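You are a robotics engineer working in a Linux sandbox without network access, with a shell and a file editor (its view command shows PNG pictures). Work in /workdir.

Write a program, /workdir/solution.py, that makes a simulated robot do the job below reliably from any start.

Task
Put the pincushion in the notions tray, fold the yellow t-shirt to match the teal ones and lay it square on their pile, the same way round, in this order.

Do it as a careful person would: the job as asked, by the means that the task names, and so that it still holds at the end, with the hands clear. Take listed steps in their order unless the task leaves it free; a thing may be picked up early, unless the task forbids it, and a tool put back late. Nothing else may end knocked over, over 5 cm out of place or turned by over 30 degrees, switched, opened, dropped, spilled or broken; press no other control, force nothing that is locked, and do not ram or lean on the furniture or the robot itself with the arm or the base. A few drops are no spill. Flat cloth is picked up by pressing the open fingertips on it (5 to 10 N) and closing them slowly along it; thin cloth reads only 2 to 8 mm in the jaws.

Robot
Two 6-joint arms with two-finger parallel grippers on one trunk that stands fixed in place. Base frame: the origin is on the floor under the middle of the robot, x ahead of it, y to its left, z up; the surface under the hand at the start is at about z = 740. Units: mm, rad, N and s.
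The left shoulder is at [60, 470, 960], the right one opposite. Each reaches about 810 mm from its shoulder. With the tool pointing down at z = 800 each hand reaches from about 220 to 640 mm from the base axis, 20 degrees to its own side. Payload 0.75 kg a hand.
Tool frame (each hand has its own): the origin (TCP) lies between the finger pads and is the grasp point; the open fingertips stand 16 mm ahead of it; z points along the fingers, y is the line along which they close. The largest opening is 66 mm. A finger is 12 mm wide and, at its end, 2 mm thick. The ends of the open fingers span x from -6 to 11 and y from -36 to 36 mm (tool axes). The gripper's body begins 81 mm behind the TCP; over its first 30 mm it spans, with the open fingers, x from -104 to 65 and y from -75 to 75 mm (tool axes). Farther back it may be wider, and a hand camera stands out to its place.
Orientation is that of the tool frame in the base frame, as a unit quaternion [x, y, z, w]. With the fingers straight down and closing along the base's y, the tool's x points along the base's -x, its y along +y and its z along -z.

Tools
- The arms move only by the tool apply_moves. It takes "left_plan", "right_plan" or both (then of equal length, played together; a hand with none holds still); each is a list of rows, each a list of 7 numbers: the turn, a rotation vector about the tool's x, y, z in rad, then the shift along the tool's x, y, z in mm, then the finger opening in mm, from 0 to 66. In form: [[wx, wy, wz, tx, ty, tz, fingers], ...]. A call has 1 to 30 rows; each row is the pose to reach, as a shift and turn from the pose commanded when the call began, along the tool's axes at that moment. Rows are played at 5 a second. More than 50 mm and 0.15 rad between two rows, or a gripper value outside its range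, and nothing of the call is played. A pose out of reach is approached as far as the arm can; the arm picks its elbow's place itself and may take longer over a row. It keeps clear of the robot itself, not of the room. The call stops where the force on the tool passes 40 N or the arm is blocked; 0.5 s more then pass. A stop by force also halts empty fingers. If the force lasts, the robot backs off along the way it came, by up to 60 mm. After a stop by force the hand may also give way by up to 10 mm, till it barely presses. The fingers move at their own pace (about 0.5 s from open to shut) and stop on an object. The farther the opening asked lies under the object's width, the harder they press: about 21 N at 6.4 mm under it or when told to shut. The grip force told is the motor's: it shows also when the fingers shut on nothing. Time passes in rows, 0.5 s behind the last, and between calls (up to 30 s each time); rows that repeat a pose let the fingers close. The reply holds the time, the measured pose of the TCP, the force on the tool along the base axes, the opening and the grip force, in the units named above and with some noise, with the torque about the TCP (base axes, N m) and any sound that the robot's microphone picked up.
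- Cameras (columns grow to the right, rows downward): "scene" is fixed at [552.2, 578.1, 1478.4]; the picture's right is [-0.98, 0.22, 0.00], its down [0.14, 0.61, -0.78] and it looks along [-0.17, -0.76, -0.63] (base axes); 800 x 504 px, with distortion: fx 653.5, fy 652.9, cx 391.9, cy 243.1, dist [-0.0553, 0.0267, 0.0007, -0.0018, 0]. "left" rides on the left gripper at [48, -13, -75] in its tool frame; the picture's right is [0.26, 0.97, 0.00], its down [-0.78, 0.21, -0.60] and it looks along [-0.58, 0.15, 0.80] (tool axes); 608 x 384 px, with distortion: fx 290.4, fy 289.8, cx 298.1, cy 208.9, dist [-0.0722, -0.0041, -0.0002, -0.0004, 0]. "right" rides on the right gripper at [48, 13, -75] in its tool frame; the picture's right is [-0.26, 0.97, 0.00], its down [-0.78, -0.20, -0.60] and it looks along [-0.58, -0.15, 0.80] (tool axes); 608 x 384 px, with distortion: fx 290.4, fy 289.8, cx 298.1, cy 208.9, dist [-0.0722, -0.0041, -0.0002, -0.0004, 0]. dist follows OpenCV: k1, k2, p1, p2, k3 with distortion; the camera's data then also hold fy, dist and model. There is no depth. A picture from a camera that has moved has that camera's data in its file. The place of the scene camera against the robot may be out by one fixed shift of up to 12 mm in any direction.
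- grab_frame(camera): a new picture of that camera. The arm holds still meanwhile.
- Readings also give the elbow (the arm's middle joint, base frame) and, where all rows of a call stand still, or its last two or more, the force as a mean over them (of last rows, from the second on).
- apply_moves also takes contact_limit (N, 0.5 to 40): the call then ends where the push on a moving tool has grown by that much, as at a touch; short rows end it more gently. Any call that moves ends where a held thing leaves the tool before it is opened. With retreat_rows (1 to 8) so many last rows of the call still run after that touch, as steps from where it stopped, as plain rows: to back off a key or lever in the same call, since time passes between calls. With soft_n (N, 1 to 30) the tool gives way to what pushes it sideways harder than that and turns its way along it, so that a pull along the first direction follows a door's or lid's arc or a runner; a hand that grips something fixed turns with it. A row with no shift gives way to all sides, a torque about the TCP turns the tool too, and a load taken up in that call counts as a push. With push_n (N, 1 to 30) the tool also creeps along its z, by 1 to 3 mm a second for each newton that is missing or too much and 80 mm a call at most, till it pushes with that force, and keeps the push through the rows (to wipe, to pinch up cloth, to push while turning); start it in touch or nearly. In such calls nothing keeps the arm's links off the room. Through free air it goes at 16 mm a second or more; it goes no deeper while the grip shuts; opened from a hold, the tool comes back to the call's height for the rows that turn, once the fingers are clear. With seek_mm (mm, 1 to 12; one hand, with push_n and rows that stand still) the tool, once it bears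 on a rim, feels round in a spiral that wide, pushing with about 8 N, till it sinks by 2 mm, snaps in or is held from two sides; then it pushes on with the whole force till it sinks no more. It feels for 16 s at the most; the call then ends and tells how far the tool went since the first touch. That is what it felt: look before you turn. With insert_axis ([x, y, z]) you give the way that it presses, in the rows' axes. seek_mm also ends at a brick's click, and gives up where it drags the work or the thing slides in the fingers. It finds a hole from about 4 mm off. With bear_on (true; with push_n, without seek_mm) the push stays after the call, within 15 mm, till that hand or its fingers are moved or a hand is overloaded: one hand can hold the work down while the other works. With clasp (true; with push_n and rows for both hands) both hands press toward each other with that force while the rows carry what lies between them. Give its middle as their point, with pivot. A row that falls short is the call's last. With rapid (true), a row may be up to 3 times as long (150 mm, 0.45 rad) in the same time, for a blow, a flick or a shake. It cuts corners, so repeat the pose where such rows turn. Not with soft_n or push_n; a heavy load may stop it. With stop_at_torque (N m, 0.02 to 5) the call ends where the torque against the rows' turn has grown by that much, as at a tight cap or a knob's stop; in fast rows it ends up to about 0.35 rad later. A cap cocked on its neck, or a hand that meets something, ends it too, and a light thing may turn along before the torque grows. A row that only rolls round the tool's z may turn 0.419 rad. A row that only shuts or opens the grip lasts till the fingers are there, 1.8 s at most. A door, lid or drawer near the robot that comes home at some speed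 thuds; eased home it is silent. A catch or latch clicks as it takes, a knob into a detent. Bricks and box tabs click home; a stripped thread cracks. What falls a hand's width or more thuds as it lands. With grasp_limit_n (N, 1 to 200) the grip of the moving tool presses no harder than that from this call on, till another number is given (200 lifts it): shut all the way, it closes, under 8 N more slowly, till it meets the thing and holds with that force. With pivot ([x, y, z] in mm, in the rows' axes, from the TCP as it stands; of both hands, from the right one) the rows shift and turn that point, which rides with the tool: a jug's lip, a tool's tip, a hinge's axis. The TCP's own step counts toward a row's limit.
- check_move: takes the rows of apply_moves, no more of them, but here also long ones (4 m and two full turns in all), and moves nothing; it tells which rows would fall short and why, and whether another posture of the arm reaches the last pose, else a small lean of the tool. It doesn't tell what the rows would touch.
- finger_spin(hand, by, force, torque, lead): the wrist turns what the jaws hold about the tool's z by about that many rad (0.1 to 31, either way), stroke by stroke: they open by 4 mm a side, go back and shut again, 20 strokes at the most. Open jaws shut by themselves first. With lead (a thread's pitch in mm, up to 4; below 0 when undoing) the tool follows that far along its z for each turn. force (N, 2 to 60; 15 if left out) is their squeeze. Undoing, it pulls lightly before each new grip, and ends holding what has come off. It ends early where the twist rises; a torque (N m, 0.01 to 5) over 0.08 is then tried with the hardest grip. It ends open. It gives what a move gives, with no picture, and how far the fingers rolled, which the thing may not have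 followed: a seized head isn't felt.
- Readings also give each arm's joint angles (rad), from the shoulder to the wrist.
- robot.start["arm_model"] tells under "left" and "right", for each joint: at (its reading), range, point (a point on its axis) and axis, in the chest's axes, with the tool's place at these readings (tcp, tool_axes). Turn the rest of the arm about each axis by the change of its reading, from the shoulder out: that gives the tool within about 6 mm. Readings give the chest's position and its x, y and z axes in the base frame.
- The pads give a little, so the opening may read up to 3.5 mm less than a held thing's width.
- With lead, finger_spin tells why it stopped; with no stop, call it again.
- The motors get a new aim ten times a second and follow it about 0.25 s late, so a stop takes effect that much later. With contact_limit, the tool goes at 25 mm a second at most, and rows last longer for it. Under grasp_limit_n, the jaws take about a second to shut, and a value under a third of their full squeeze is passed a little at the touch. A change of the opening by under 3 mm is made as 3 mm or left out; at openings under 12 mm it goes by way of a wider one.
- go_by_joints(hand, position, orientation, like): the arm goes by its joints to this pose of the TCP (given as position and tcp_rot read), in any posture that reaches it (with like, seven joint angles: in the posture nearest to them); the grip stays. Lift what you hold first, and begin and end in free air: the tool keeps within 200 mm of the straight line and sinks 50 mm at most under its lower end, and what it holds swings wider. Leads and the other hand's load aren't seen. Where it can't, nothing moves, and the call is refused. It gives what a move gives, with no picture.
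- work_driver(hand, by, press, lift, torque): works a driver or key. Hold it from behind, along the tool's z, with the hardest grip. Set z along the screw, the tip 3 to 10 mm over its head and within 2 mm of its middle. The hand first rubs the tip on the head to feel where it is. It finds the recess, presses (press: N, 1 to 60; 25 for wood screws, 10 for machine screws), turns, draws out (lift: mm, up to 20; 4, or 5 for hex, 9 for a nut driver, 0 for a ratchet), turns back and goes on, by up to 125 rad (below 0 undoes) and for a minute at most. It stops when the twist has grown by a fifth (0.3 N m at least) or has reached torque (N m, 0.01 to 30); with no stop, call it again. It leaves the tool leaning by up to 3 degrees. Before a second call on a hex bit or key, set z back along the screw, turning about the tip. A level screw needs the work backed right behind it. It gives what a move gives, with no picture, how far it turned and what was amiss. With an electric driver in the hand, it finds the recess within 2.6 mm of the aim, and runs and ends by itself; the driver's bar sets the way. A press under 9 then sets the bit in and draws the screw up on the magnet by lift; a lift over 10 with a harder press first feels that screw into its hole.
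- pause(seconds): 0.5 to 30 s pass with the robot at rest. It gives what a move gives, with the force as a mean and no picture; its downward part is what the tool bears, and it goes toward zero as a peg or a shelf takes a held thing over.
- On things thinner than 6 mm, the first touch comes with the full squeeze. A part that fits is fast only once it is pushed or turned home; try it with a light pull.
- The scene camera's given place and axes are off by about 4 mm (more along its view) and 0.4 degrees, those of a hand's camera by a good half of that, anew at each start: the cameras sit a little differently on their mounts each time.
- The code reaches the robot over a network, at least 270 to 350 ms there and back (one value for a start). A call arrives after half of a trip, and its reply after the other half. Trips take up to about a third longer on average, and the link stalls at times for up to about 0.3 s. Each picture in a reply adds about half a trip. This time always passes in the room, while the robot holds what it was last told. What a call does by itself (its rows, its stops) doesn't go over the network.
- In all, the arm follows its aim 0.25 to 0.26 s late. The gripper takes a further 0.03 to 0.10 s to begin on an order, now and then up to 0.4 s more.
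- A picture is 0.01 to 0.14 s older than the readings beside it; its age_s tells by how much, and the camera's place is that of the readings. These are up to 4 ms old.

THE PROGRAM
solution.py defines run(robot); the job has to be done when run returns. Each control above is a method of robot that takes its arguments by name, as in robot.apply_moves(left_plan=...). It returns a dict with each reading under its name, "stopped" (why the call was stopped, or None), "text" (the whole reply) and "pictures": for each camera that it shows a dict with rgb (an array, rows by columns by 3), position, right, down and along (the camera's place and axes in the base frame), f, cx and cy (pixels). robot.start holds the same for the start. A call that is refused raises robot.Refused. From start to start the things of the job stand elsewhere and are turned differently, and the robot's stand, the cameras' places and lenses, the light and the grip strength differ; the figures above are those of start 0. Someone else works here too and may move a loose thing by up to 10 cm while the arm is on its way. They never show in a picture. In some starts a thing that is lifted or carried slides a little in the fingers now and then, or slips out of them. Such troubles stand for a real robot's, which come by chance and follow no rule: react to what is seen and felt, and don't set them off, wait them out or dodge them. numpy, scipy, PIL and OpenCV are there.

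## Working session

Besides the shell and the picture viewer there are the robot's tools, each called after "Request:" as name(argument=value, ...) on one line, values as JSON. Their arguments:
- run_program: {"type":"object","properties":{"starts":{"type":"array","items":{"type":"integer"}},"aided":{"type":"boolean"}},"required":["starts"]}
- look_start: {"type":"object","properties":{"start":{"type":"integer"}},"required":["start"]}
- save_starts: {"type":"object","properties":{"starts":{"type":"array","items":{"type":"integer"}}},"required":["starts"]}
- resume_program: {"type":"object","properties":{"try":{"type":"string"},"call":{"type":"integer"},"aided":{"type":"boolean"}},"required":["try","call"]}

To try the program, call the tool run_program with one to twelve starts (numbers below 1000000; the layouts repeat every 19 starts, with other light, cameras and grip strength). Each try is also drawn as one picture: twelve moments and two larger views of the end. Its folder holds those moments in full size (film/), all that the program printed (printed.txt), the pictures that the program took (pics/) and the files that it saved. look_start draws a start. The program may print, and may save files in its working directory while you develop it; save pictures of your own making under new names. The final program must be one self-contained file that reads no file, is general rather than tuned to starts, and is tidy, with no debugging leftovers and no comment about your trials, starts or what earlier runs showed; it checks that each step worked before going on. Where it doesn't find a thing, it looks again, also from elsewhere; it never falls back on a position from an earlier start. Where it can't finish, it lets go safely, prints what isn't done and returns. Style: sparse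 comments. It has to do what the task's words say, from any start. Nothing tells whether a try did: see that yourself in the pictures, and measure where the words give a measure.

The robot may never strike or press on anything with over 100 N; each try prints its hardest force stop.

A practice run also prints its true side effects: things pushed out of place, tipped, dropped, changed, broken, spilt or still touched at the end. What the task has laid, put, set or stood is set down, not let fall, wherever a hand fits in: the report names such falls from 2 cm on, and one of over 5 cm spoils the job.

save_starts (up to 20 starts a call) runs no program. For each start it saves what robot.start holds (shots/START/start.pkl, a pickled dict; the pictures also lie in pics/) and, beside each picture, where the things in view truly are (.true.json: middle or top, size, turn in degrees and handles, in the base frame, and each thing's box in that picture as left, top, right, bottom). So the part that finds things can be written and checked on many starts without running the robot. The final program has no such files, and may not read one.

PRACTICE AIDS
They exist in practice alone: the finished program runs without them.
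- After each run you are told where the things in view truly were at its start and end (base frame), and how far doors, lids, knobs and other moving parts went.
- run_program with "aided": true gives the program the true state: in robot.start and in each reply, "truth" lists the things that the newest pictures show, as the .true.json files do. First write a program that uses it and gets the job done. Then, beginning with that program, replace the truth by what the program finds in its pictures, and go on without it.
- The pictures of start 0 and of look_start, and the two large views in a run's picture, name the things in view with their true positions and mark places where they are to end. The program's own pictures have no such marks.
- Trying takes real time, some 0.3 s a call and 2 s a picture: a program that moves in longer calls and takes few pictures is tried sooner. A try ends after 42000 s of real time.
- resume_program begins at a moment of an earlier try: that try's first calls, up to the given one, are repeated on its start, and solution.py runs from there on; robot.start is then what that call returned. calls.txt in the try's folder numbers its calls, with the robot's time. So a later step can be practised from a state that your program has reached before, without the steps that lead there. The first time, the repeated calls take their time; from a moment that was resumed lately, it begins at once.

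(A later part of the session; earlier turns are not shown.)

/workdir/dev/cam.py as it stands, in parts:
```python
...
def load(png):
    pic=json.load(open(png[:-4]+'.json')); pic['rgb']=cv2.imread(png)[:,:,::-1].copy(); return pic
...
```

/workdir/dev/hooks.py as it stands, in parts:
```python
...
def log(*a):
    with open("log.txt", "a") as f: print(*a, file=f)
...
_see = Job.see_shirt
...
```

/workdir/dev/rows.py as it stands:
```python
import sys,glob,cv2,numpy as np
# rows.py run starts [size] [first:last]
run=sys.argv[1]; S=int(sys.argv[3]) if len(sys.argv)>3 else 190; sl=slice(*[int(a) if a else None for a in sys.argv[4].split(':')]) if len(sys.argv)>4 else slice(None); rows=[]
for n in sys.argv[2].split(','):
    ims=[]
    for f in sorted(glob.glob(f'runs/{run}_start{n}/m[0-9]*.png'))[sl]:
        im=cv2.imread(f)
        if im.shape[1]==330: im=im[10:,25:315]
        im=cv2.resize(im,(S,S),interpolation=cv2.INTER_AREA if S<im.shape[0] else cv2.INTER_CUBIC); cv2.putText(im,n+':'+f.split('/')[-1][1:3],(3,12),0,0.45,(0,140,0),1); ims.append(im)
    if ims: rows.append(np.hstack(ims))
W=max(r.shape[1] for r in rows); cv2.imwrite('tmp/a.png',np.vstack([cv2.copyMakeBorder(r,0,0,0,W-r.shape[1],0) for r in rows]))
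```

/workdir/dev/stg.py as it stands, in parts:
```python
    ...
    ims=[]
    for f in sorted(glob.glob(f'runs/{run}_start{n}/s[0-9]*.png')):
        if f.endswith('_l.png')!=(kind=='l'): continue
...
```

View /workdir/runs/019_start0/film.png

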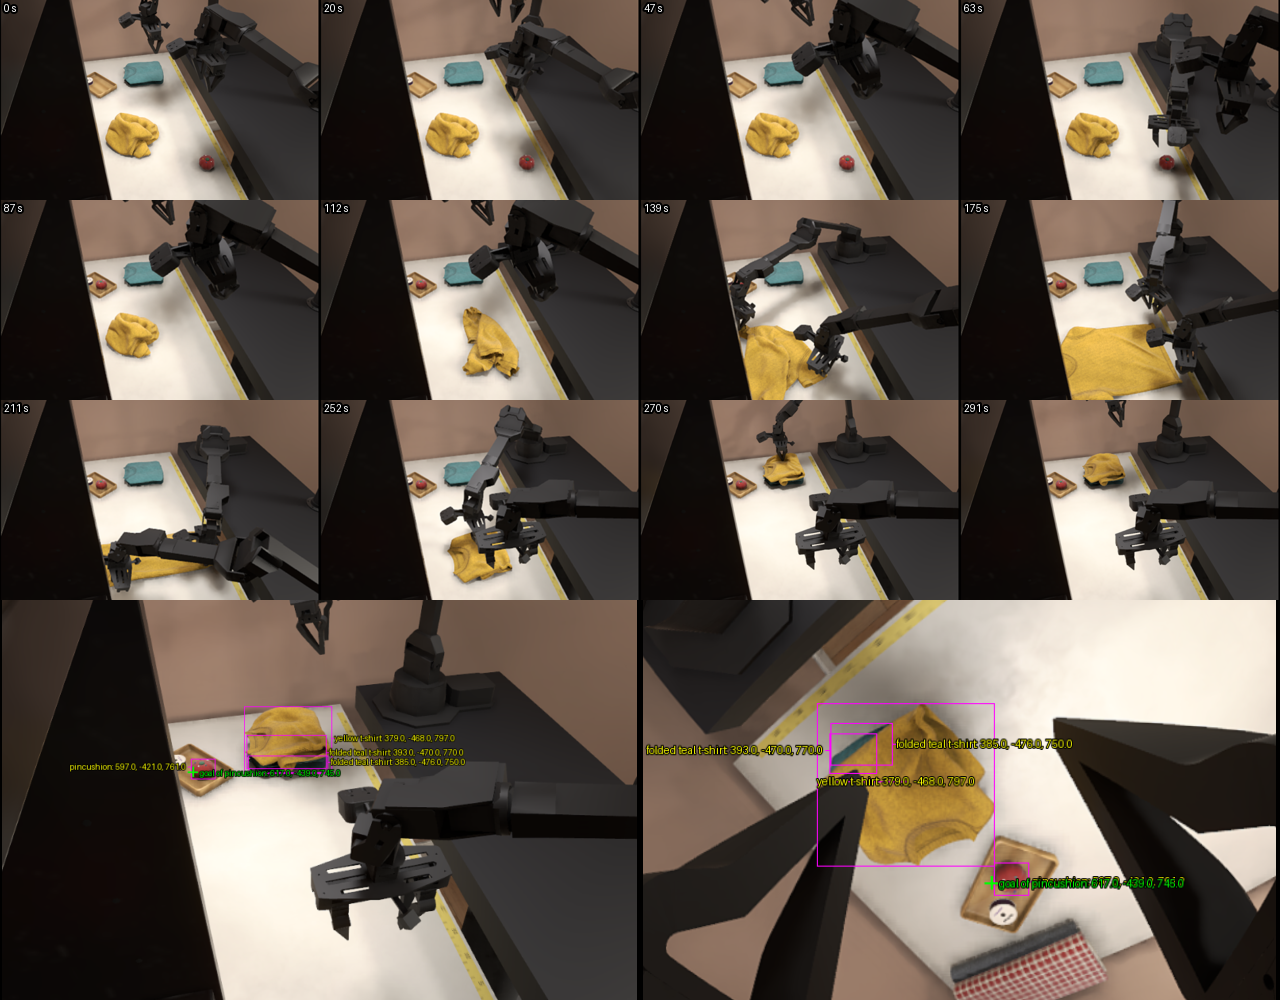

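```bash
cd /workdir && for n in 0 11 4 13 6 9 1 12 2 8; do echo "== $n"; grep "^SHOT" runs/019_start$n/log.txt | tail -2 | cut -c1-330; grep "^TEAL\|^pile" runs/019_start$n/log.txt | cut -c1-260; done; python3 - <<'E'
import pickle,glob
v=pickle.load(open(sorted(glob.glob('/workdir/runs/019_start0/v*.pkl'))[-2],'rb')); print(v['truth']['yellow t-shirt']); print(v['truth']['teal_top'])
E
```

```text
== 0
SHOT 8 see c104 v36 {'own_corners': [[415.0, 57.0, 742.0], [430.0, -25.0, 741.0], [460.0, 49.0, 750.0], [451.0, -5.0, 768.0]], 'neck': [515.0, 30.0, 742.0], 'lies_open': 0.29, 'top_z': 784.0, 'corners': [[506.0, -63.0, 750.0], [494.0, 123.0, 746.0], [333.0, 108.0, 748.0], [343.0, -63.0, 759.0]]}
SHOT 17 end c134 v47 {'own_corners': [[394.0, -404.0, 782.0], [392.0, -518.0, 782.0], [425.0, -440.0, 794.0], [418.0, -495.0, 807.0]], 'neck': [479.0, -470.0, 782.0], 'lies_open': 0.29, 'top_z': 833.0, 'corners': [[469.0, -377.0, 789.0], [304.0, -373.0, 796.0], [306.0, -551.0, 803.0], [453.0, -564.0, 785.0]]}
pile {'centre': array([ 388. , -473.6]), 'axis': array([ 1. , -0.1]), 'length': 200.3601837158203, 'width': 182.7823944091797} {'name': 'folded teal t-shirt', 'centre': [393.0, -470.0, 770.0], 'size': [180.0, 199.0, 20.0], 'yaw': -97.0, 'tilt': 0, 'foot_top_z'
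TEAL {'name': 'folded teal t-shirt', 'centre': [393.0, -470.0, 770.0], 'size': [180.0, 199.0, 20.0], 'yaw': -97.0, 'tilt': 0, 'foot_top_z': [760.0, 781.0]}
== 11
SHOT 10 see c130 v43 {'own_corners': [[450.0, 174.0, 742.0], [403.0, 17.0, 742.0], [465.0, 64.0, 741.0], [444.0, -10.0, 764.0]], 'neck': [511.0, 20.0, 742.0], 'lies_open': 0.3, 'top_z': 779.0, 'corners': [[465.0, 160.0, 748.0], [339.0, 122.0, 759.0], [331.0, -38.0, 752.0], [491.0, -69.0, 744.0]]}
SHOT 19 end c160 v54 {'own_corners': [[309.0, -140.0, 756.0], [306.0, -288.0, 782.0], [335.0, -239.0, 782.0], [329.0, -316.0, 809.0]], 'neck': [385.0, -282.0, 791.0], 'lies_open': 0.28, 'top_z': 831.0, 'corners': [[366.0, -344.0, 781.0], [327.0, -145.0, 781.0], [204.0, -199.0, 790.0], [219.0, -367.0, 793.0]]}
pile {'centre': array([ 297.9, -259.7]), 'axis': array([1. , 0.1]), 'length': 196.45298767089844, 'width': 179.58306884765625} {'name': 'folded teal t-shirt', 'centre': [299.0, -260.0, 770.0], 'size': [180.0, 199.0, 20.0], 'yaw': -86.0, 'tilt': 0, 'foot_top_z'
TEAL {'name': 'folded teal t-shirt', 'centre': [299.0, -260.0, 770.0], 'size': [180.0, 199.0, 20.0], 'yaw': -86.0, 'tilt': 0, 'foot_top_z': [760.0, 781.0]}
== 4
SHOT 8 see c104 v36 {'own_corners': [[396.0, 73.0, 742.0], [396.0, 12.0, 741.0], [454.0, 66.0, 745.0], [425.0, -1.0, 772.0]], 'neck': [507.0, 18.0, 742.0], 'lies_open': 0.27, 'top_z': 791.0, 'corners': [[497.0, -67.0, 744.0], [481.0, 107.0, 749.0], [319.0, 96.0, 762.0], [336.0, -47.0, 760.0]]}
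SHOT 17 end c134 v47 {'own_corners': [[356.0, -338.0, 780.0], [440.0, -425.0, 786.0], [428.0, -370.0, 785.0], [418.0, -441.0, 806.0]], 'neck': [491.0, -408.0, 782.0], 'lies_open': 0.28, 'top_z': 830.0, 'corners': [[512.0, -453.0, 788.0], [440.0, -327.0, 785.0], [279.0, -366.0, 792.0], [344.0, -513.0, 803.0]]}
pile {'centre': array([ 398.9, -422.7]), 'axis': array([1. , 0.1]), 'length': 201.859130859375, 'width': 180.51123046875} {'name': 'folded teal t-shirt', 'centre': [398.0, -420.0, 770.0], 'size': [180.0, 199.0, 20.0], 'yaw': -82.0, 'tilt': 0, 'foot_top_z': [76
TEAL {'name': 'folded teal t-shirt', 'centre': [398.0, -420.0, 770.0], 'size': [180.0, 199.0, 20.0], 'yaw': -82.0, 'tilt': 0, 'foot_top_z': [760.0, 781.0]}
== 13
SHOT 11 see c140 v45 {'own_corners': [[425.0, 113.0, 741.0], [408.0, 6.0, 741.0], [468.0, 67.0, 741.0], [453.0, 15.0, 757.0]], 'neck': [516.0, 49.0, 742.0], 'lies_open': 0.31, 'top_z': 776.0, 'corners': [[505.0, -54.0, 744.0], [489.0, 141.0, 748.0], [322.0, 120.0, 751.0], [344.0, -44.0, 752.0]]}
SHOT 20 end c170 v56 {'own_corners': [[369.0, -329.0, 767.0], [349.0, -454.0, 787.0], [348.0, -396.0, 789.0], [339.0, -441.0, 808.0]], 'neck': [398.0, -422.0, 783.0], 'lies_open': 0.29, 'top_z': 832.0, 'corners': [[378.0, -515.0, 781.0], [379.0, -321.0, 787.0], [218.0, -333.0, 799.0], [248.0, -508.0, 802.0]]}
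pile {'centre': array([ 312.2, -426. ]), 'axis': array([1., 0.]), 'length': 199.75289916992188, 'width': 182.1864471435547} {'name': 'folded teal t-shirt', 'centre': [316.0, -424.0, 770.0], 'size': [180.0, 199.0, 20.0], 'yaw': -89.0, 'tilt': 0, 'foot_top_z': [
TEAL {'name': 'folded teal t-shirt', 'centre': [316.0, -424.0, 770.0], 'size': [180.0, 199.0, 20.0], 'yaw': -89.0, 'tilt': 0, 'foot_top_z': [760.0, 781.0]}
== 6
SHOT 8 see c116 v39 {'own_corners': [[413.0, 55.0, 743.0], [422.0, 27.0, 741.0], [455.0, 64.0, 755.0], [455.0, 10.0, 760.0]], 'neck': [522.0, 45.0, 742.0], 'lies_open': 0.29, 'top_z': 776.0, 'corners': [[499.0, -44.0, 743.0], [503.0, 133.0, 744.0], [338.0, 132.0, 763.0], [334.0, -34.0, 752.0]]}
SHOT 17 end c146 v50 {'own_corners': [[390.0, -320.0, 748.0], [433.0, -437.0, 786.0], [384.0, -413.0, 798.0], [331.0, -368.0, 769.0]], 'neck': [444.0, -406.0, 782.0], 'lies_open': 0.31, 'top_z': 819.0, 'corners': [[452.0, -499.0, 783.0], [385.0, -312.0, 751.0], [251.0, -387.0, 786.0], [313.0, -551.0, 797.0]]}
pile {'centre': array([ 359.4, -450.9]), 'axis': array([1. , 0.2]), 'length': 203.13314819335938, 'width': 184.2978057861328} {'name': 'folded teal t-shirt', 'centre': [363.0, -457.0, 770.0], 'size': [180.0, 199.0, 20.0], 'yaw': -76.0, 'tilt': 0, 'foot_top_z':
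TEAL {'name': 'folded teal t-shirt', 'centre': [363.0, -457.0, 770.0], 'size': [180.0, 199.0, 20.0], 'yaw': -76.0, 'tilt': 0, 'foot_top_z': [760.0, 781.0]}
== 9
SHOT 10 see c130 v43 {'own_corners': [[391.0, 85.0, 741.0], [412.0, 10.0, 741.0], [437.0, 58.0, 743.0], [415.0, -4.0, 767.0]], 'neck': [498.0, 31.0, 742.0], 'lies_open': 0.27, 'top_z': 783.0, 'corners': [[500.0, 101.0, 755.0], [323.0, 118.0, 756.0], [321.0, -42.0, 760.0], [485.0, -63.0, 749.0]]}
SHOT 19 end c160 v54 {'own_corners': [[295.0, -253.0, 751.0], [347.0, -293.0, 743.0], [407.0, -376.0, 782.0], [420.0, -443.0, 790.0]], 'neck': [477.0, -380.0, 789.0], 'lies_open': 0.32, 'top_z': 830.0, 'corners': [[472.0, -336.0, 791.0], [252.0, -259.0, 750.0], [252.0, -384.0, 786.0], [479.0, -469.0, 794.0]]}
pile {'centre': array([ 393.7, -418.6]), 'axis': array([0.9, 0.4]), 'length': 202.05169677734375, 'width': 181.0985107421875} {'name': 'folded teal t-shirt', 'centre': [391.0, -417.0, 770.0], 'size': [180.0, 199.0, 20.0], 'yaw': -67.0, 'tilt': 0, 'foot_top_z':
TEAL {'name': 'folded teal t-shirt', 'centre': [391.0, -417.0, 770.0], 'size': [180.0, 199.0, 20.0], 'yaw': -67.0, 'tilt': 0, 'foot_top_z': [760.0, 781.0]}
== 1
SHOT 7 see c96 v34 {'own_corners': [[417.0, 78.0, 742.0], [407.0, -22.0, 741.0], [423.0, 28.0, 752.0], [434.0, 12.0, 755.0]], 'neck': [489.0, 5.0, 742.0], 'lies_open': 0.28, 'top_z': 783.0, 'corners': [[471.0, 116.0, 749.0], [319.0, 111.0, 758.0], [307.0, -49.0, 759.0], [497.0, -43.0, 748.0]]}
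SHOT 20 end c131 v47 {'own_corners': [[387.0, -277.0, 760.0], [387.0, -426.0, 782.0], [387.0, -373.0, 793.0], [402.0, -381.0, 798.0]], 'neck': [432.0, -370.0, 782.0], 'lies_open': 0.27, 'top_z': 827.0, 'corners': [[469.0, -407.0, 784.0], [378.0, -264.0, 767.0], [261.0, -323.0, 803.0], [299.0, -481.0, 790.0]]}
pile {'centre': array([ 373. , -388.5]), 'axis': array([0.9, 0.4]), 'length': 203.00634765625, 'width': 182.98159790039062} {'name': 'folded teal t-shirt', 'centre': [365.0, -385.0, 770.0], 'size': [180.0, 199.0, 20.0], 'yaw': -70.0, 'tilt': 0, 'foot_top_z': [
TEAL {'name': 'folded teal t-shirt', 'centre': [365.0, -385.0, 770.0], 'size': [180.0, 199.0, 20.0], 'yaw': -70.0, 'tilt': 0, 'foot_top_z': [760.0, 781.0]}
== 12
SHOT 8 see c114 v39 {'own_corners': [[417.0, 93.0, 751.0], [418.0, 35.0, 742.0], [461.0, 36.0, 742.0], [427.0, 53.0, 769.0]], 'neck': [506.0, 71.0, 742.0], 'lies_open': 0.29, 'top_z': 783.0, 'corners': [[489.0, -31.0, 747.0], [489.0, 144.0, 751.0], [327.0, 135.0, 770.0], [331.0, -33.0, 752.0]]}
SHOT 21 end c149 v52 {'own_corners': [[362.0, -296.0, 769.0], [356.0, -392.0, 782.0], [393.0, -387.0, 790.0], [355.0, -374.0, 810.0]], 'neck': [420.0, -355.0, 782.0], 'lies_open': 0.27, 'top_z': 826.0, 'corners': [[415.0, -449.0, 784.0], [416.0, -285.0, 806.0], [246.0, -300.0, 797.0], [267.0, -463.0, 790.0]]}
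pile {'centre': array([ 337., -373.]), 'axis': array([ 1., -0.]), 'length': 196.0, 'width': 178.0} {'name': 'folded teal t-shirt', 'centre': [343.0, -369.0, 770.0], 'size': [180.0, 199.0, 20.0], 'yaw': -91.0, 'tilt': 0, 'foot_top_z': [760.0, 781.0]}
TEAL {'name': 'folded teal t-shirt', 'centre': [344.0, -386.0, 770.0], 'size': [180.0, 199.0, 20.0], 'yaw': -88.0, 'tilt': 0, 'foot_top_z': [760.0, 781.0]}
== 2
SHOT 8 see c104 v36 {'own_corners': [[414.0, 71.0, 742.0], [437.0, -9.0, 741.0], [458.0, 70.0, 741.0], [433.0, -6.0, 774.0]], 'neck': [527.0, 35.0, 742.0], 'lies_open': 0.29, 'top_z': 788.0, 'corners': [[512.0, -54.0, 749.0], [535.0, 84.0, 751.0], [329.0, 113.0, 742.0], [341.0, -40.0, 762.0]]}
SHOT 21 end c139 v49 {'own_corners': [[326.0, -269.0, 782.0], [362.0, -353.0, 782.0], [341.0, -273.0, 795.0], [344.0, -352.0, 818.0]], 'neck': [403.0, -280.0, 787.0], 'lies_open': 0.26, 'top_z': 830.0, 'corners': [[424.0, -362.0, 783.0], [331.0, -211.0, 789.0], [219.0, -262.0, 790.0], [271.0, -416.0, 797.0]]}
pile {'centre': array([ 318.8, -314.9]), 'axis': array([1. , 0.3]), 'length': 202.7758026123047, 'width': 182.2526397705078} {'name': 'folded teal t-shirt', 'centre': [327.0, -316.0, 770.0], 'size': [180.0, 199.0, 20.0], 'yaw': -75.0, 'tilt': 0, 'foot_top_z': 
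TEAL {'name': 'folded teal t-shirt', 'centre': [327.0, -316.0, 770.0], 'size': [180.0, 199.0, 20.0], 'yaw': -75.0, 'tilt': 0, 'foot_top_z': [760.0, 781.0]}
== 8
SHOT 8 see c103 v36 {'own_corners': [[423.0, 140.0, 744.0], [426.0, 4.0, 741.0], [491.0, 10.0, 745.0], [447.0, 177.0, 743.0]], 'neck': [536.0, -16.0, 742.0], 'lies_open': 0.39, 'top_z': 780.0, 'corners': [[522.0, -98.0, 750.0], [459.0, 178.0, 745.0], [343.0, 135.0, 748.0], [380.0, -81.0, 757.0]]}
SHOT 21 end c138 v49 {'own_corners': [[439.0, -273.0, 744.0], [433.0, -405.0, 782.0], [478.0, -419.0, 788.0], [471.0, -234.0, 743.0]], 'neck': [498.0, -452.0, 782.0], 'lies_open': 0.36, 'top_z': 823.0, 'corners': [[498.0, -494.0, 787.0], [480.0, -238.0, 751.0], [354.0, -269.0, 746.0], [352.0, -489.0, 795.0]]}
pile {'centre': array([ 420.4, -398.6]), 'axis': array([ 1., -0.]), 'length': 201.57876586914062, 'width': 179.91128540039062} {'name': 'folded teal t-shirt', 'centre': [425.0, -396.0, 770.0], 'size': [180.0, 199.0, 20.0], 'yaw': -92.0, 'tilt': 0, 'foot_top_z'
TEAL {'name': 'folded teal t-shirt', 'centre': [425.0, -396.0, 770.0], 'size': [180.0, 199.0, 20.0], 'yaw': -92.0, 'tilt': 0, 'foot_top_z': [760.0, 781.0]}
{'name': 'yellow t-shirt', 'centre': [379.0, -468.0, 797.0], 'corners': [[469.0, -377.0, 789.0], [304.0, -373.0, 796.0], [306.0, -551.0, 803.0], [453.0, -564.0, 785.0]], 'top_z': 833.0, 'own_corners': [[394.0, -404.0, 782.0], [392.0, -518.0, 782.0], [425.0, -440.0, 794.0], [418.0, -495.0, 807.0]], 'lies_open': 0.29, 'neck': [479.0, -470.0, 782.0]}
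{'name': 'folded teal t-shirt', 'centre': [393.0, -470.0, 770.0], 'size': [180.0, 199.0, 20.0], 'yaw': -97.0, 'tilt': 0, 'foot_top_z': [760.0, 781.0]}
```

```bash
cd /workdir && cat dev/loadv.py; python3 - <<'E'
import sys,glob,pickle,cv2,numpy as np
rows=[]
for n in (0,13,1,2):
    fs=sorted(glob.glob(f'/workdir/runs/019_start{n}/v*_right.pkl'))[-5:]
    ims=[]
    for f in fs:
        v=pickle.load(open(f,'rb')); im=cv2.imdecode(v['jpg'],1); im=np.clip(im*1.25,0,255).astype(np.uint8)
        b,g,r=[im[...,i].astype(float) for i in range(3)]; m=(b<.6*g)&(g>.6*r)&(r>60); m=cv2.erode(m.astype(np.uint8),np.ones((15,15)))>0; y,x=np.nonzero(m); c=int(np.median(x)),int(np.median(y))
        im=cv2.getRectSubPix(im,(200,200),c); ims.append(cv2.resize(im,(360,360),interpolation=cv2.INTER_CUBIC))
    rows.append(np.hstack(ims))
cv2.imwrite('/workdir/tmp/a.png',np.vstack(rows))
E
```

```text
import pickle,glob,sys
exec(''.join(open(f).read() for f in sorted(glob.glob('/workdir/src/[a-y]_*.py'))))
_h=open('/workdir/dev/hooks.py').read(); exec(_h[_h.index('def mosaic'):_h.index('def shot')]); exec(_h[_h.index('def show'):_h.index('class Spy')])
np.set_printoptions(suppress=True,linewidth=200,precision=1)
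def loadv(f):
    d=pickle.load(open(f,'rb')); v=View.__new__(View); v.__dict__.update(d); v.rgb=cv2.imdecode(d['jpg'],1).astype(np.float32)/180
    m=np.zeros(v.rgb.shape[:2],np.uint8)
    for o in FINGERS[v.hand]: cv2.fillPoly(m,[np.array(o)],1)
    v.clear=m==0; return v
def views(run,ns=None): return [loadv(f) for f in sorted(glob.glob(run+'/v[0-9]*.pkl')) if ns is None or int(f.split('/')[-1][1:4]) in ns]
def vimg(v): return np.clip(v.rgb*220,0,255).astype(np.uint8)[:,:,::-1].copy()
def tile(ims,cols,f):
    H=max(i.shape[0] for i in ims); W=max(i.shape[1] for i in ims); ims=[cv2.copyMakeBorder(i,0,H-i.shape[0],0,W-i.shape[1],0) for i in ims]
    while len(ims)%cols: ims.append(ims[0]*0)
    cv2.imwrite(f,np.vstack([np.hstack(ims[i:i+cols]) for i in range(0,len(ims),cols)]))
numpy/_core/fromnumeric.py:3860: RuntimeWarning: Mean of empty slice.
  return _methods._mean(a, axis=axis, dtype=dtype,
numpy/_core/_methods.py:144: RuntimeWarning: invalid value encountered in scalar divide
  ret = ret.dtype.type(ret / rcount)
Traceback (most recent call last):
  File "<stdin>", line 8, in <module>
ValueError: cannot convert float NaN to integer
```

View /workdir/tmp/a.png

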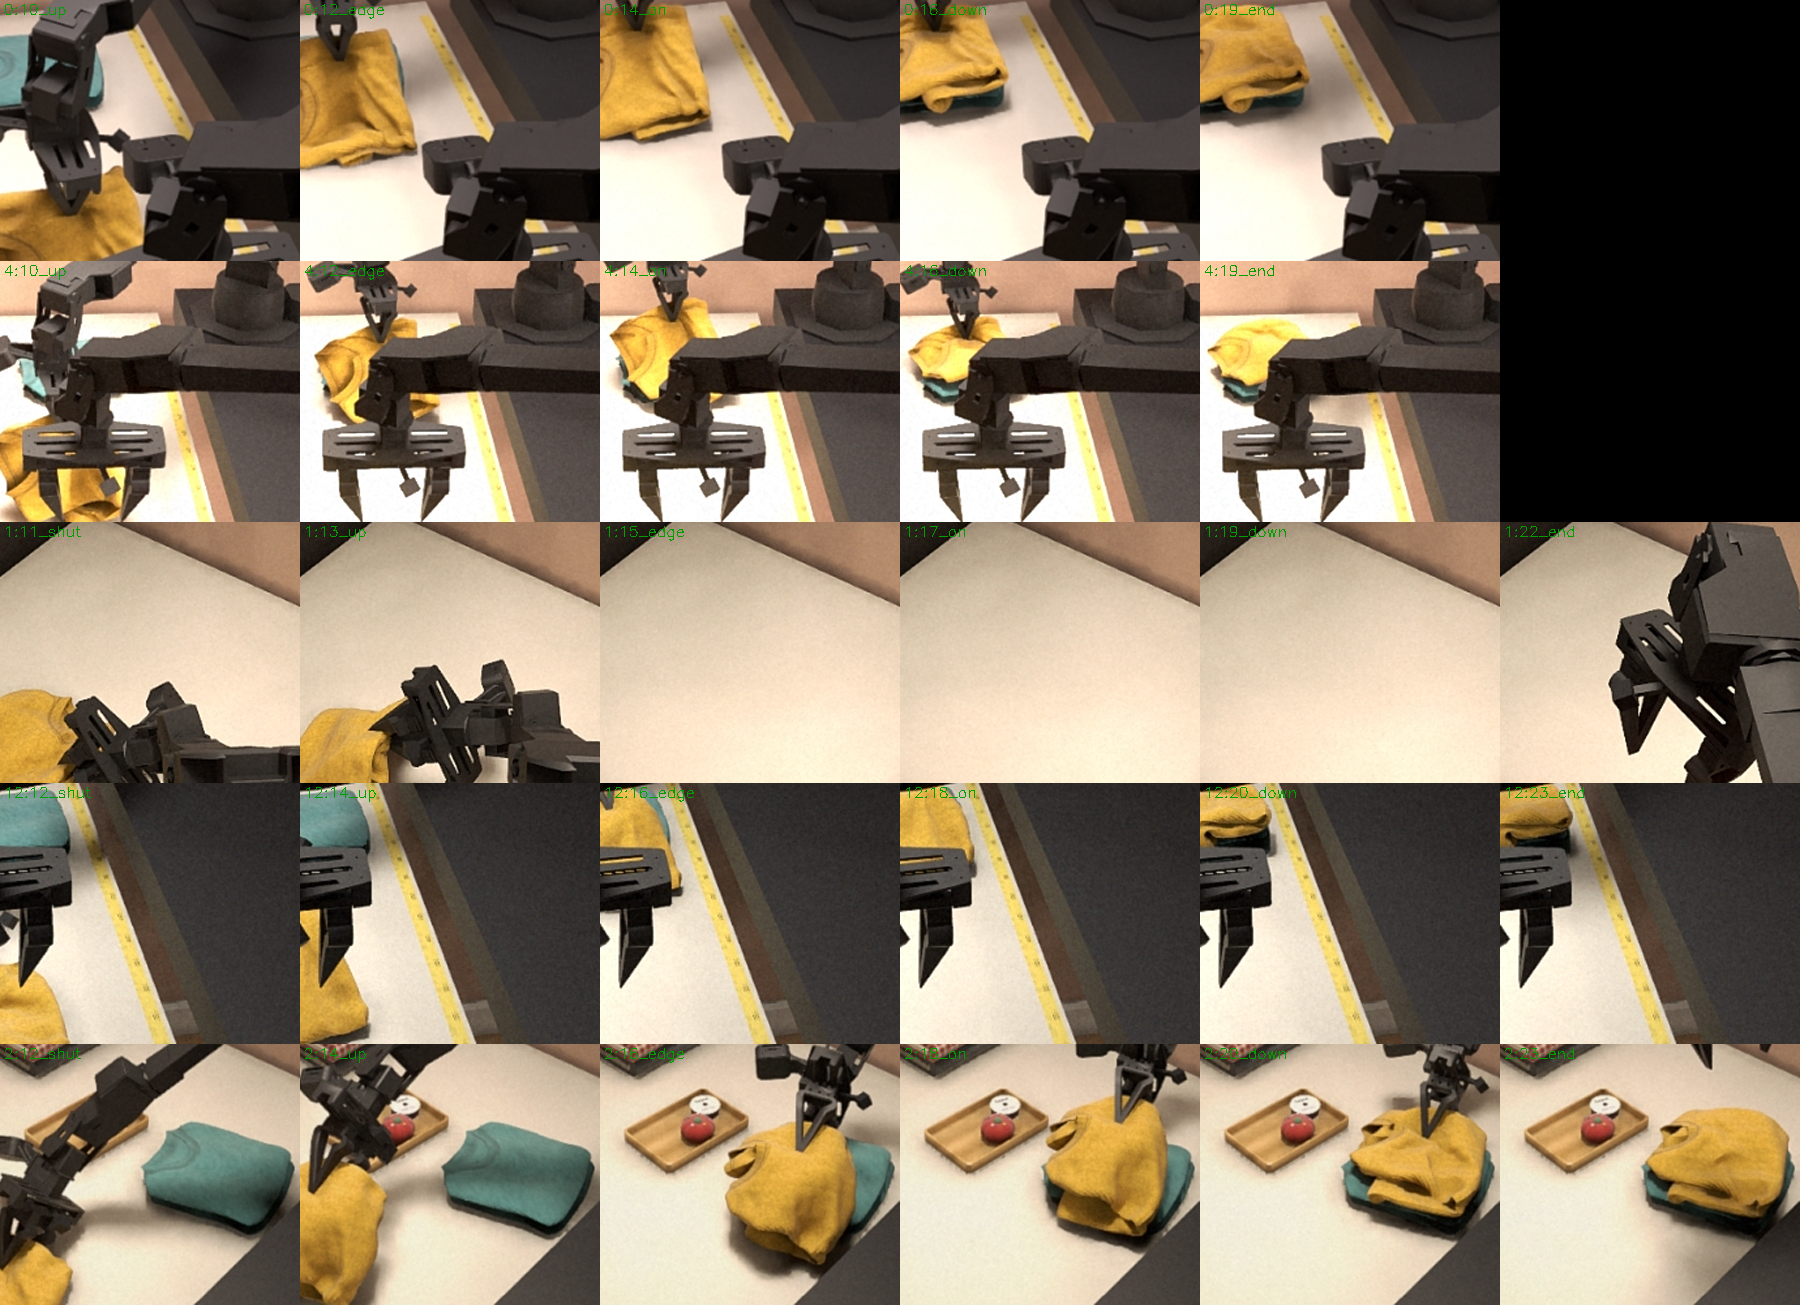

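```bash
cd /workdir && cat > dev/folds.py <<'E'
import sys,glob,cv2,numpy as np,re
# folds.py run starts size : the see-mosaics from the flat shirt on
run=sys.argv[1]; S=int(sys.argv[3]); per=int(sys.argv[4]) if len(sys.argv)>4 else 2; rows=[]
for n in sys.argv[2].split(','):
    d=f'runs/{run}_start{n}'; L=open(d+'/log.txt').read()
    if '< spread' not in L: continue
    k=int(re.findall(r'SHOT (\d+) see',L[:L.index('< spread')])[-1]); ims=[]
    for j in range(k,k+4):
        f=glob.glob(d+f'/m{j:02d}_see.png')
        if not f: ims.append(np.zeros((S,S,3),np.uint8)); continue
        im=cv2.imread(f[0])[25:285,25:285]; im=cv2.resize(im,(S,S),interpolation=cv2.INTER_AREA if S<260 else cv2.INTER_CUBIC); cv2.putText(im,f'{n}:{j}',(3,12),0,0.45,(0,140,0),1); ims.append(im)
    rows.append(np.hstack(ims))
while len(rows)%per: rows.append(0*rows[0])
cv2.imwrite('tmp/a.png',np.vstack([np.hstack(rows[i:i+per]) for i in range(0,len(rows),per)]))
E
python3 dev/folds.py 019 0,1,2,4,6,8,9,11,12,13 240; for n in 0 1 2 4 6 8 9 11 12 13; do echo == $n; grep "NOTE side1\|NOTE strip" runs/019_start$n/log.txt | cut -c1-190; grep "^SHOT" runs/019_start$n/log.txt | grep -o "top_z': [0-9]*" | tail -6 | tr '\n' ' '; done
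```

```text
== 0
NOTE side1 [630.1   3.7] -0.6 3.6890400444974087 [-75.1 -76.7 -78.3 -77.9 -81.4 -83.  -84.6 -82.2]
NOTE strip [630.4  24.8] -0.1 [166.1 166.1 166.1 166.1 164.1 162.1 160.1 160.1 160.  158.1 160.  160.1 158.1 158.1] [-370.6  -83.7    9.7   83.2]
top_z': 775 top_z': 771 top_z': 770 top_z': 773 top_z': 784 top_z': 833 == 1
NOTE side1 [618.7 -11.7] -2.1 5.630386223192848 [-82.4 -81.1 -81.6 -80.1 -78.3 -75.1 -81.4 -84. ]
NOTE strip [620.   23.8] 0.4 [172.4 168.5 168.5 164.5 162.5 162.5 158.5 154.4 148.5 144.5 138.5 138.5 140.1 146.1] [-372.6  -87.5   14.2   92.6]
top_z': 786 top_z': 772 top_z': 767 top_z': 771 top_z': 783 top_z': 827 == 2
NOTE side1 [637.6   6.8] -0.1 3.822502506558006 [-77.4 -79.3 -81.2 -81.2 -83.1 -85.  -84.9 -82.9]
NOTE strip [637.7  45.5] 2.1 [162. 162. 164. 162. 160. 158. 156. 150. 148. 148. 146. 148. 146. 144.] [-378.3  -83.4   -0.5   80.9]
top_z': 781 top_z': 773 top_z': 770 top_z': 783 top_z': 788 top_z': 830 == 4
NOTE side1 [633.3  15. ] 3.4 4.7236694243606765 [-80.8 -81.1 -81.4 -81.8 -82.  -80.5 -80.7 -77. ]
NOTE strip [631.2  51.2] 4.7 [152.3 150.3 148.8 148.3 144.9 144.5 140.8 138.8 136.8 134.7 135.9 142.2 138.6 132.5] [-372.5  -77.7   10.9   79.1]
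top_z': 784 top_z': 776 top_z': 774 top_z': 775 top_z': 791 top_z': 830 == 6
NOTE side1 [636.8  15.3] 1.1 3.7664670365118456 [-79.3 -82.1 -82.9 -83.6 -84.3 -85.2 -83.9 -82.7]
NOTE strip [636.4  37.3] -0.4 [148.  152.2 154.2 156.2 156.2 156.2 156.2 156.2 154.2 154.2 154.2 156.2 158.1 156. ] [-380.1  -78.9    5.3   82.5]
top_z': 776 top_z': 772 top_z': 771 top_z': 781 top_z': 776 top_z': 819 == 8
NOTE side1 [655.2   1.9] 1.1 4.519319943734607 [-75.8 -78.6 -79.3 -82.1 -82.9 -83.7 -86.4 -81.2]
NOTE strip [654.2  56.9] 6.0 [206.2 210.2 212.1 214.2 216.2 218.2 218.2 220.2 258.1 268.1 270.3 258.3 250.3 246.1] [-387.8 -130.9    7.5  146.1]
top_z': 790 top_z': 774 top_z': 766 top_z': 766 top_z': 780 top_z': 823 == 9
NOTE side1 [629.7   4.1] -0.9 2.1597336963786655 [-87.5 -86.7 -86.2 -85.5 -84.9 -84.2 -83.5 -80.9]
NOTE strip [630.1  25.4] -2.2 [160.2 160.2 160.2 160.2 160.1 160.2 158.2 160.  158.2 156.2 156.2 160.1 158.2 156.2] [-380.   -80.8    5.4   84.3]
top_z': 781 top_z': 774 top_z': 769 top_z': 766 top_z': 783 top_z': 830 == 11
NOTE side1 [630.5   7. ] -0.7 3.6954109849748744 [-86.7 -82.2 -81.8 -79.3 -76.9 -74.4 -73.9 -69.5]
NOTE strip [631.   47.3] 1.4 [178.  172.1 168.1 164.1 160.1 158.1 156.1 152.1 146.1 142.1 140.1 138.1 138.1 134. ] [-375.   -86.8    9.9  115.4]
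top_z': 777 top_z': 770 top_z': 766 top_z': 770 top_z': 779 top_z': 831 == 12
NOTE side1 [622.2  32.4] 2.0 4.031616380818295 [-75.2 -78.6 -80.1 -81.5 -80.6 -76.3 -83.8 -85. ]
NOTE strip [621.2  60.8] 2.4 [162.5 166.5 166.2 164.5 165.9 164.5 166.3 164.5 162.5 160.3 156.5 156.1 160.5 168.4] [-372.8  -90.6   13.1   83.8]
top_z': 782 top_z': 771 top_z': 771 top_z': 772 top_z': 783 top_z': 826 == 13
NOTE side1 [633.7  20.7] 4.3 4.652881769444749 [-81.2 -84.3 -85.3 -86.3 -87.3 -90.2 -90.9 -86.2]
NOTE strip [631.4  51. ] 5.6 [167.7 168.4 168.6 168.6 164.7 163.  160.6 156.6 157.2 158.8 159.1 161.4 164.4 162.7] [-381.8  -88.     5.    85. ]
top_z': 770 top_z': 769 top_z': 768 top_z': 780 top_z': 776 top_z': 832 
```

View /workdir/tmp/a.png

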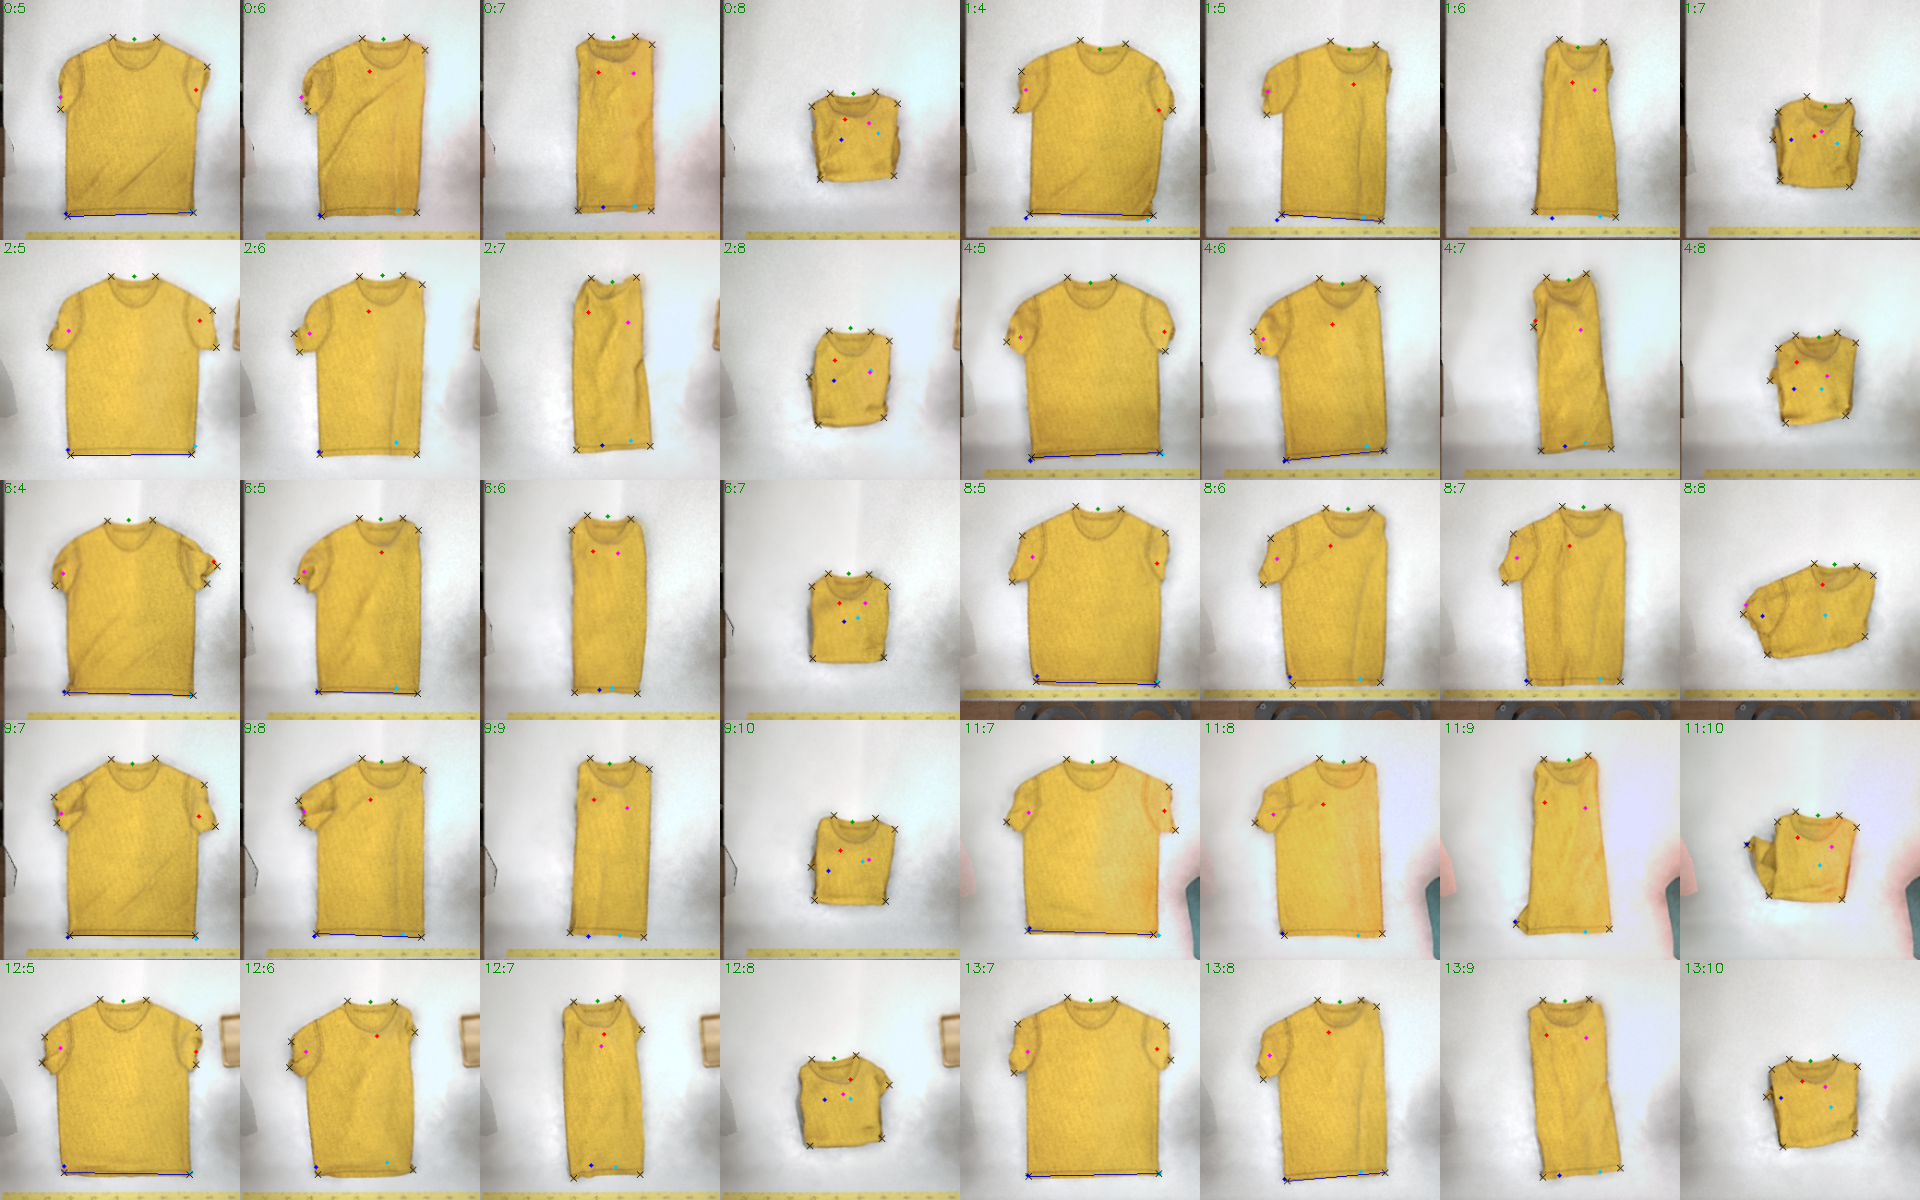

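```bash
cd /workdir && grep -n "^>\|^<\|^SHOT" -A1 runs/019_start0/log.txt | grep -o "^[0-9]*.[<>] [a-z_]*\|t=[0-9.]* w=[0-9]*" | tr '\n' ' ' | cut -c1-1500; echo; awk '/> tuck_side/{n++} n==2' runs/019_start8/log.txt | head -8 | cut -c1-260; python3 dev/rows.py 019 14,17,9,11,13 190
```

```text
2:> survey t=2.1 w=2 18:< survey t=52.4 w=54 22:> take_cushion t=63.4 w=65 25:< take_cushion 26:> set_cushion t=71.9 w=75 30:< set_cushion t=78.8 w=82 34:> spread t=86.5 w=90 38:> string_out 46:< string_out t=112.2 w=455 50:> shake_out 58:< shake_out t=134.0 w=762 62:> shake_out 70:< shake_out t=156.3 w=1056 74:> shake_out 82:< shake_out t=177.8 w=1328 86:< spread 87:> tuck_side 97:< tuck_side t=196.7 w=1546 102:> tuck_side 109:< tuck_side t=215.9 w=1744 114:> tuck_hem 121:< tuck_hem t=236.3 w=2081 

> tuck_side c90
PINCH {'left': ([599.0, 81.0], 'A@49'), 'right': ([293.0, 79.0], 'hem0@45')}
  c91 t=202.2 w=1580 | l [599, 81, 762, -4, 26, -2, 28] err [-1.5  3.9 -4.5] F [-9 10  3] op 27.9 | r [293, 79, 762, 1, 5, 0, 28] err [-1.9  1.7  0.6] F [ -6 -13   2] op 28.2 
  c92 t=205.9 w=1635 | l [596, 83, 732, -4, 26, -2, 0] err [ 7.4 -3.9 17.3] F [-7  8 10] op 3.7 | r [292, 75, 732, 1, 5, 0, 0] err [-0.6  4.7  7.5] F [ -4 -12   6] op 0.0 
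  c93 t=207.9 w=1669 | l [596, 83, 782, -4, 26, -2, 34] err [-1.  -0.1  0. ] F [ 0  1 -4] op 33.7 | r [292, 75, 782, 1, 5, 0, 34] err [-2.5  1.6  1.4] F [ 0  0 -3] op 34.0 
  held False
< tuck_side False
  c94 t=211.0 w=1673 | l [329, 178, 1137, -3, -18, -11, 66] err [-1.9 -1.3  1.2] F [-1  0 -4] op 65.6 | r [345, -142, 1150, -19, -19, 21, 66] err [ 1.9 -0.4 -0.6] F [-6 -6 -6] op 66.0 
```

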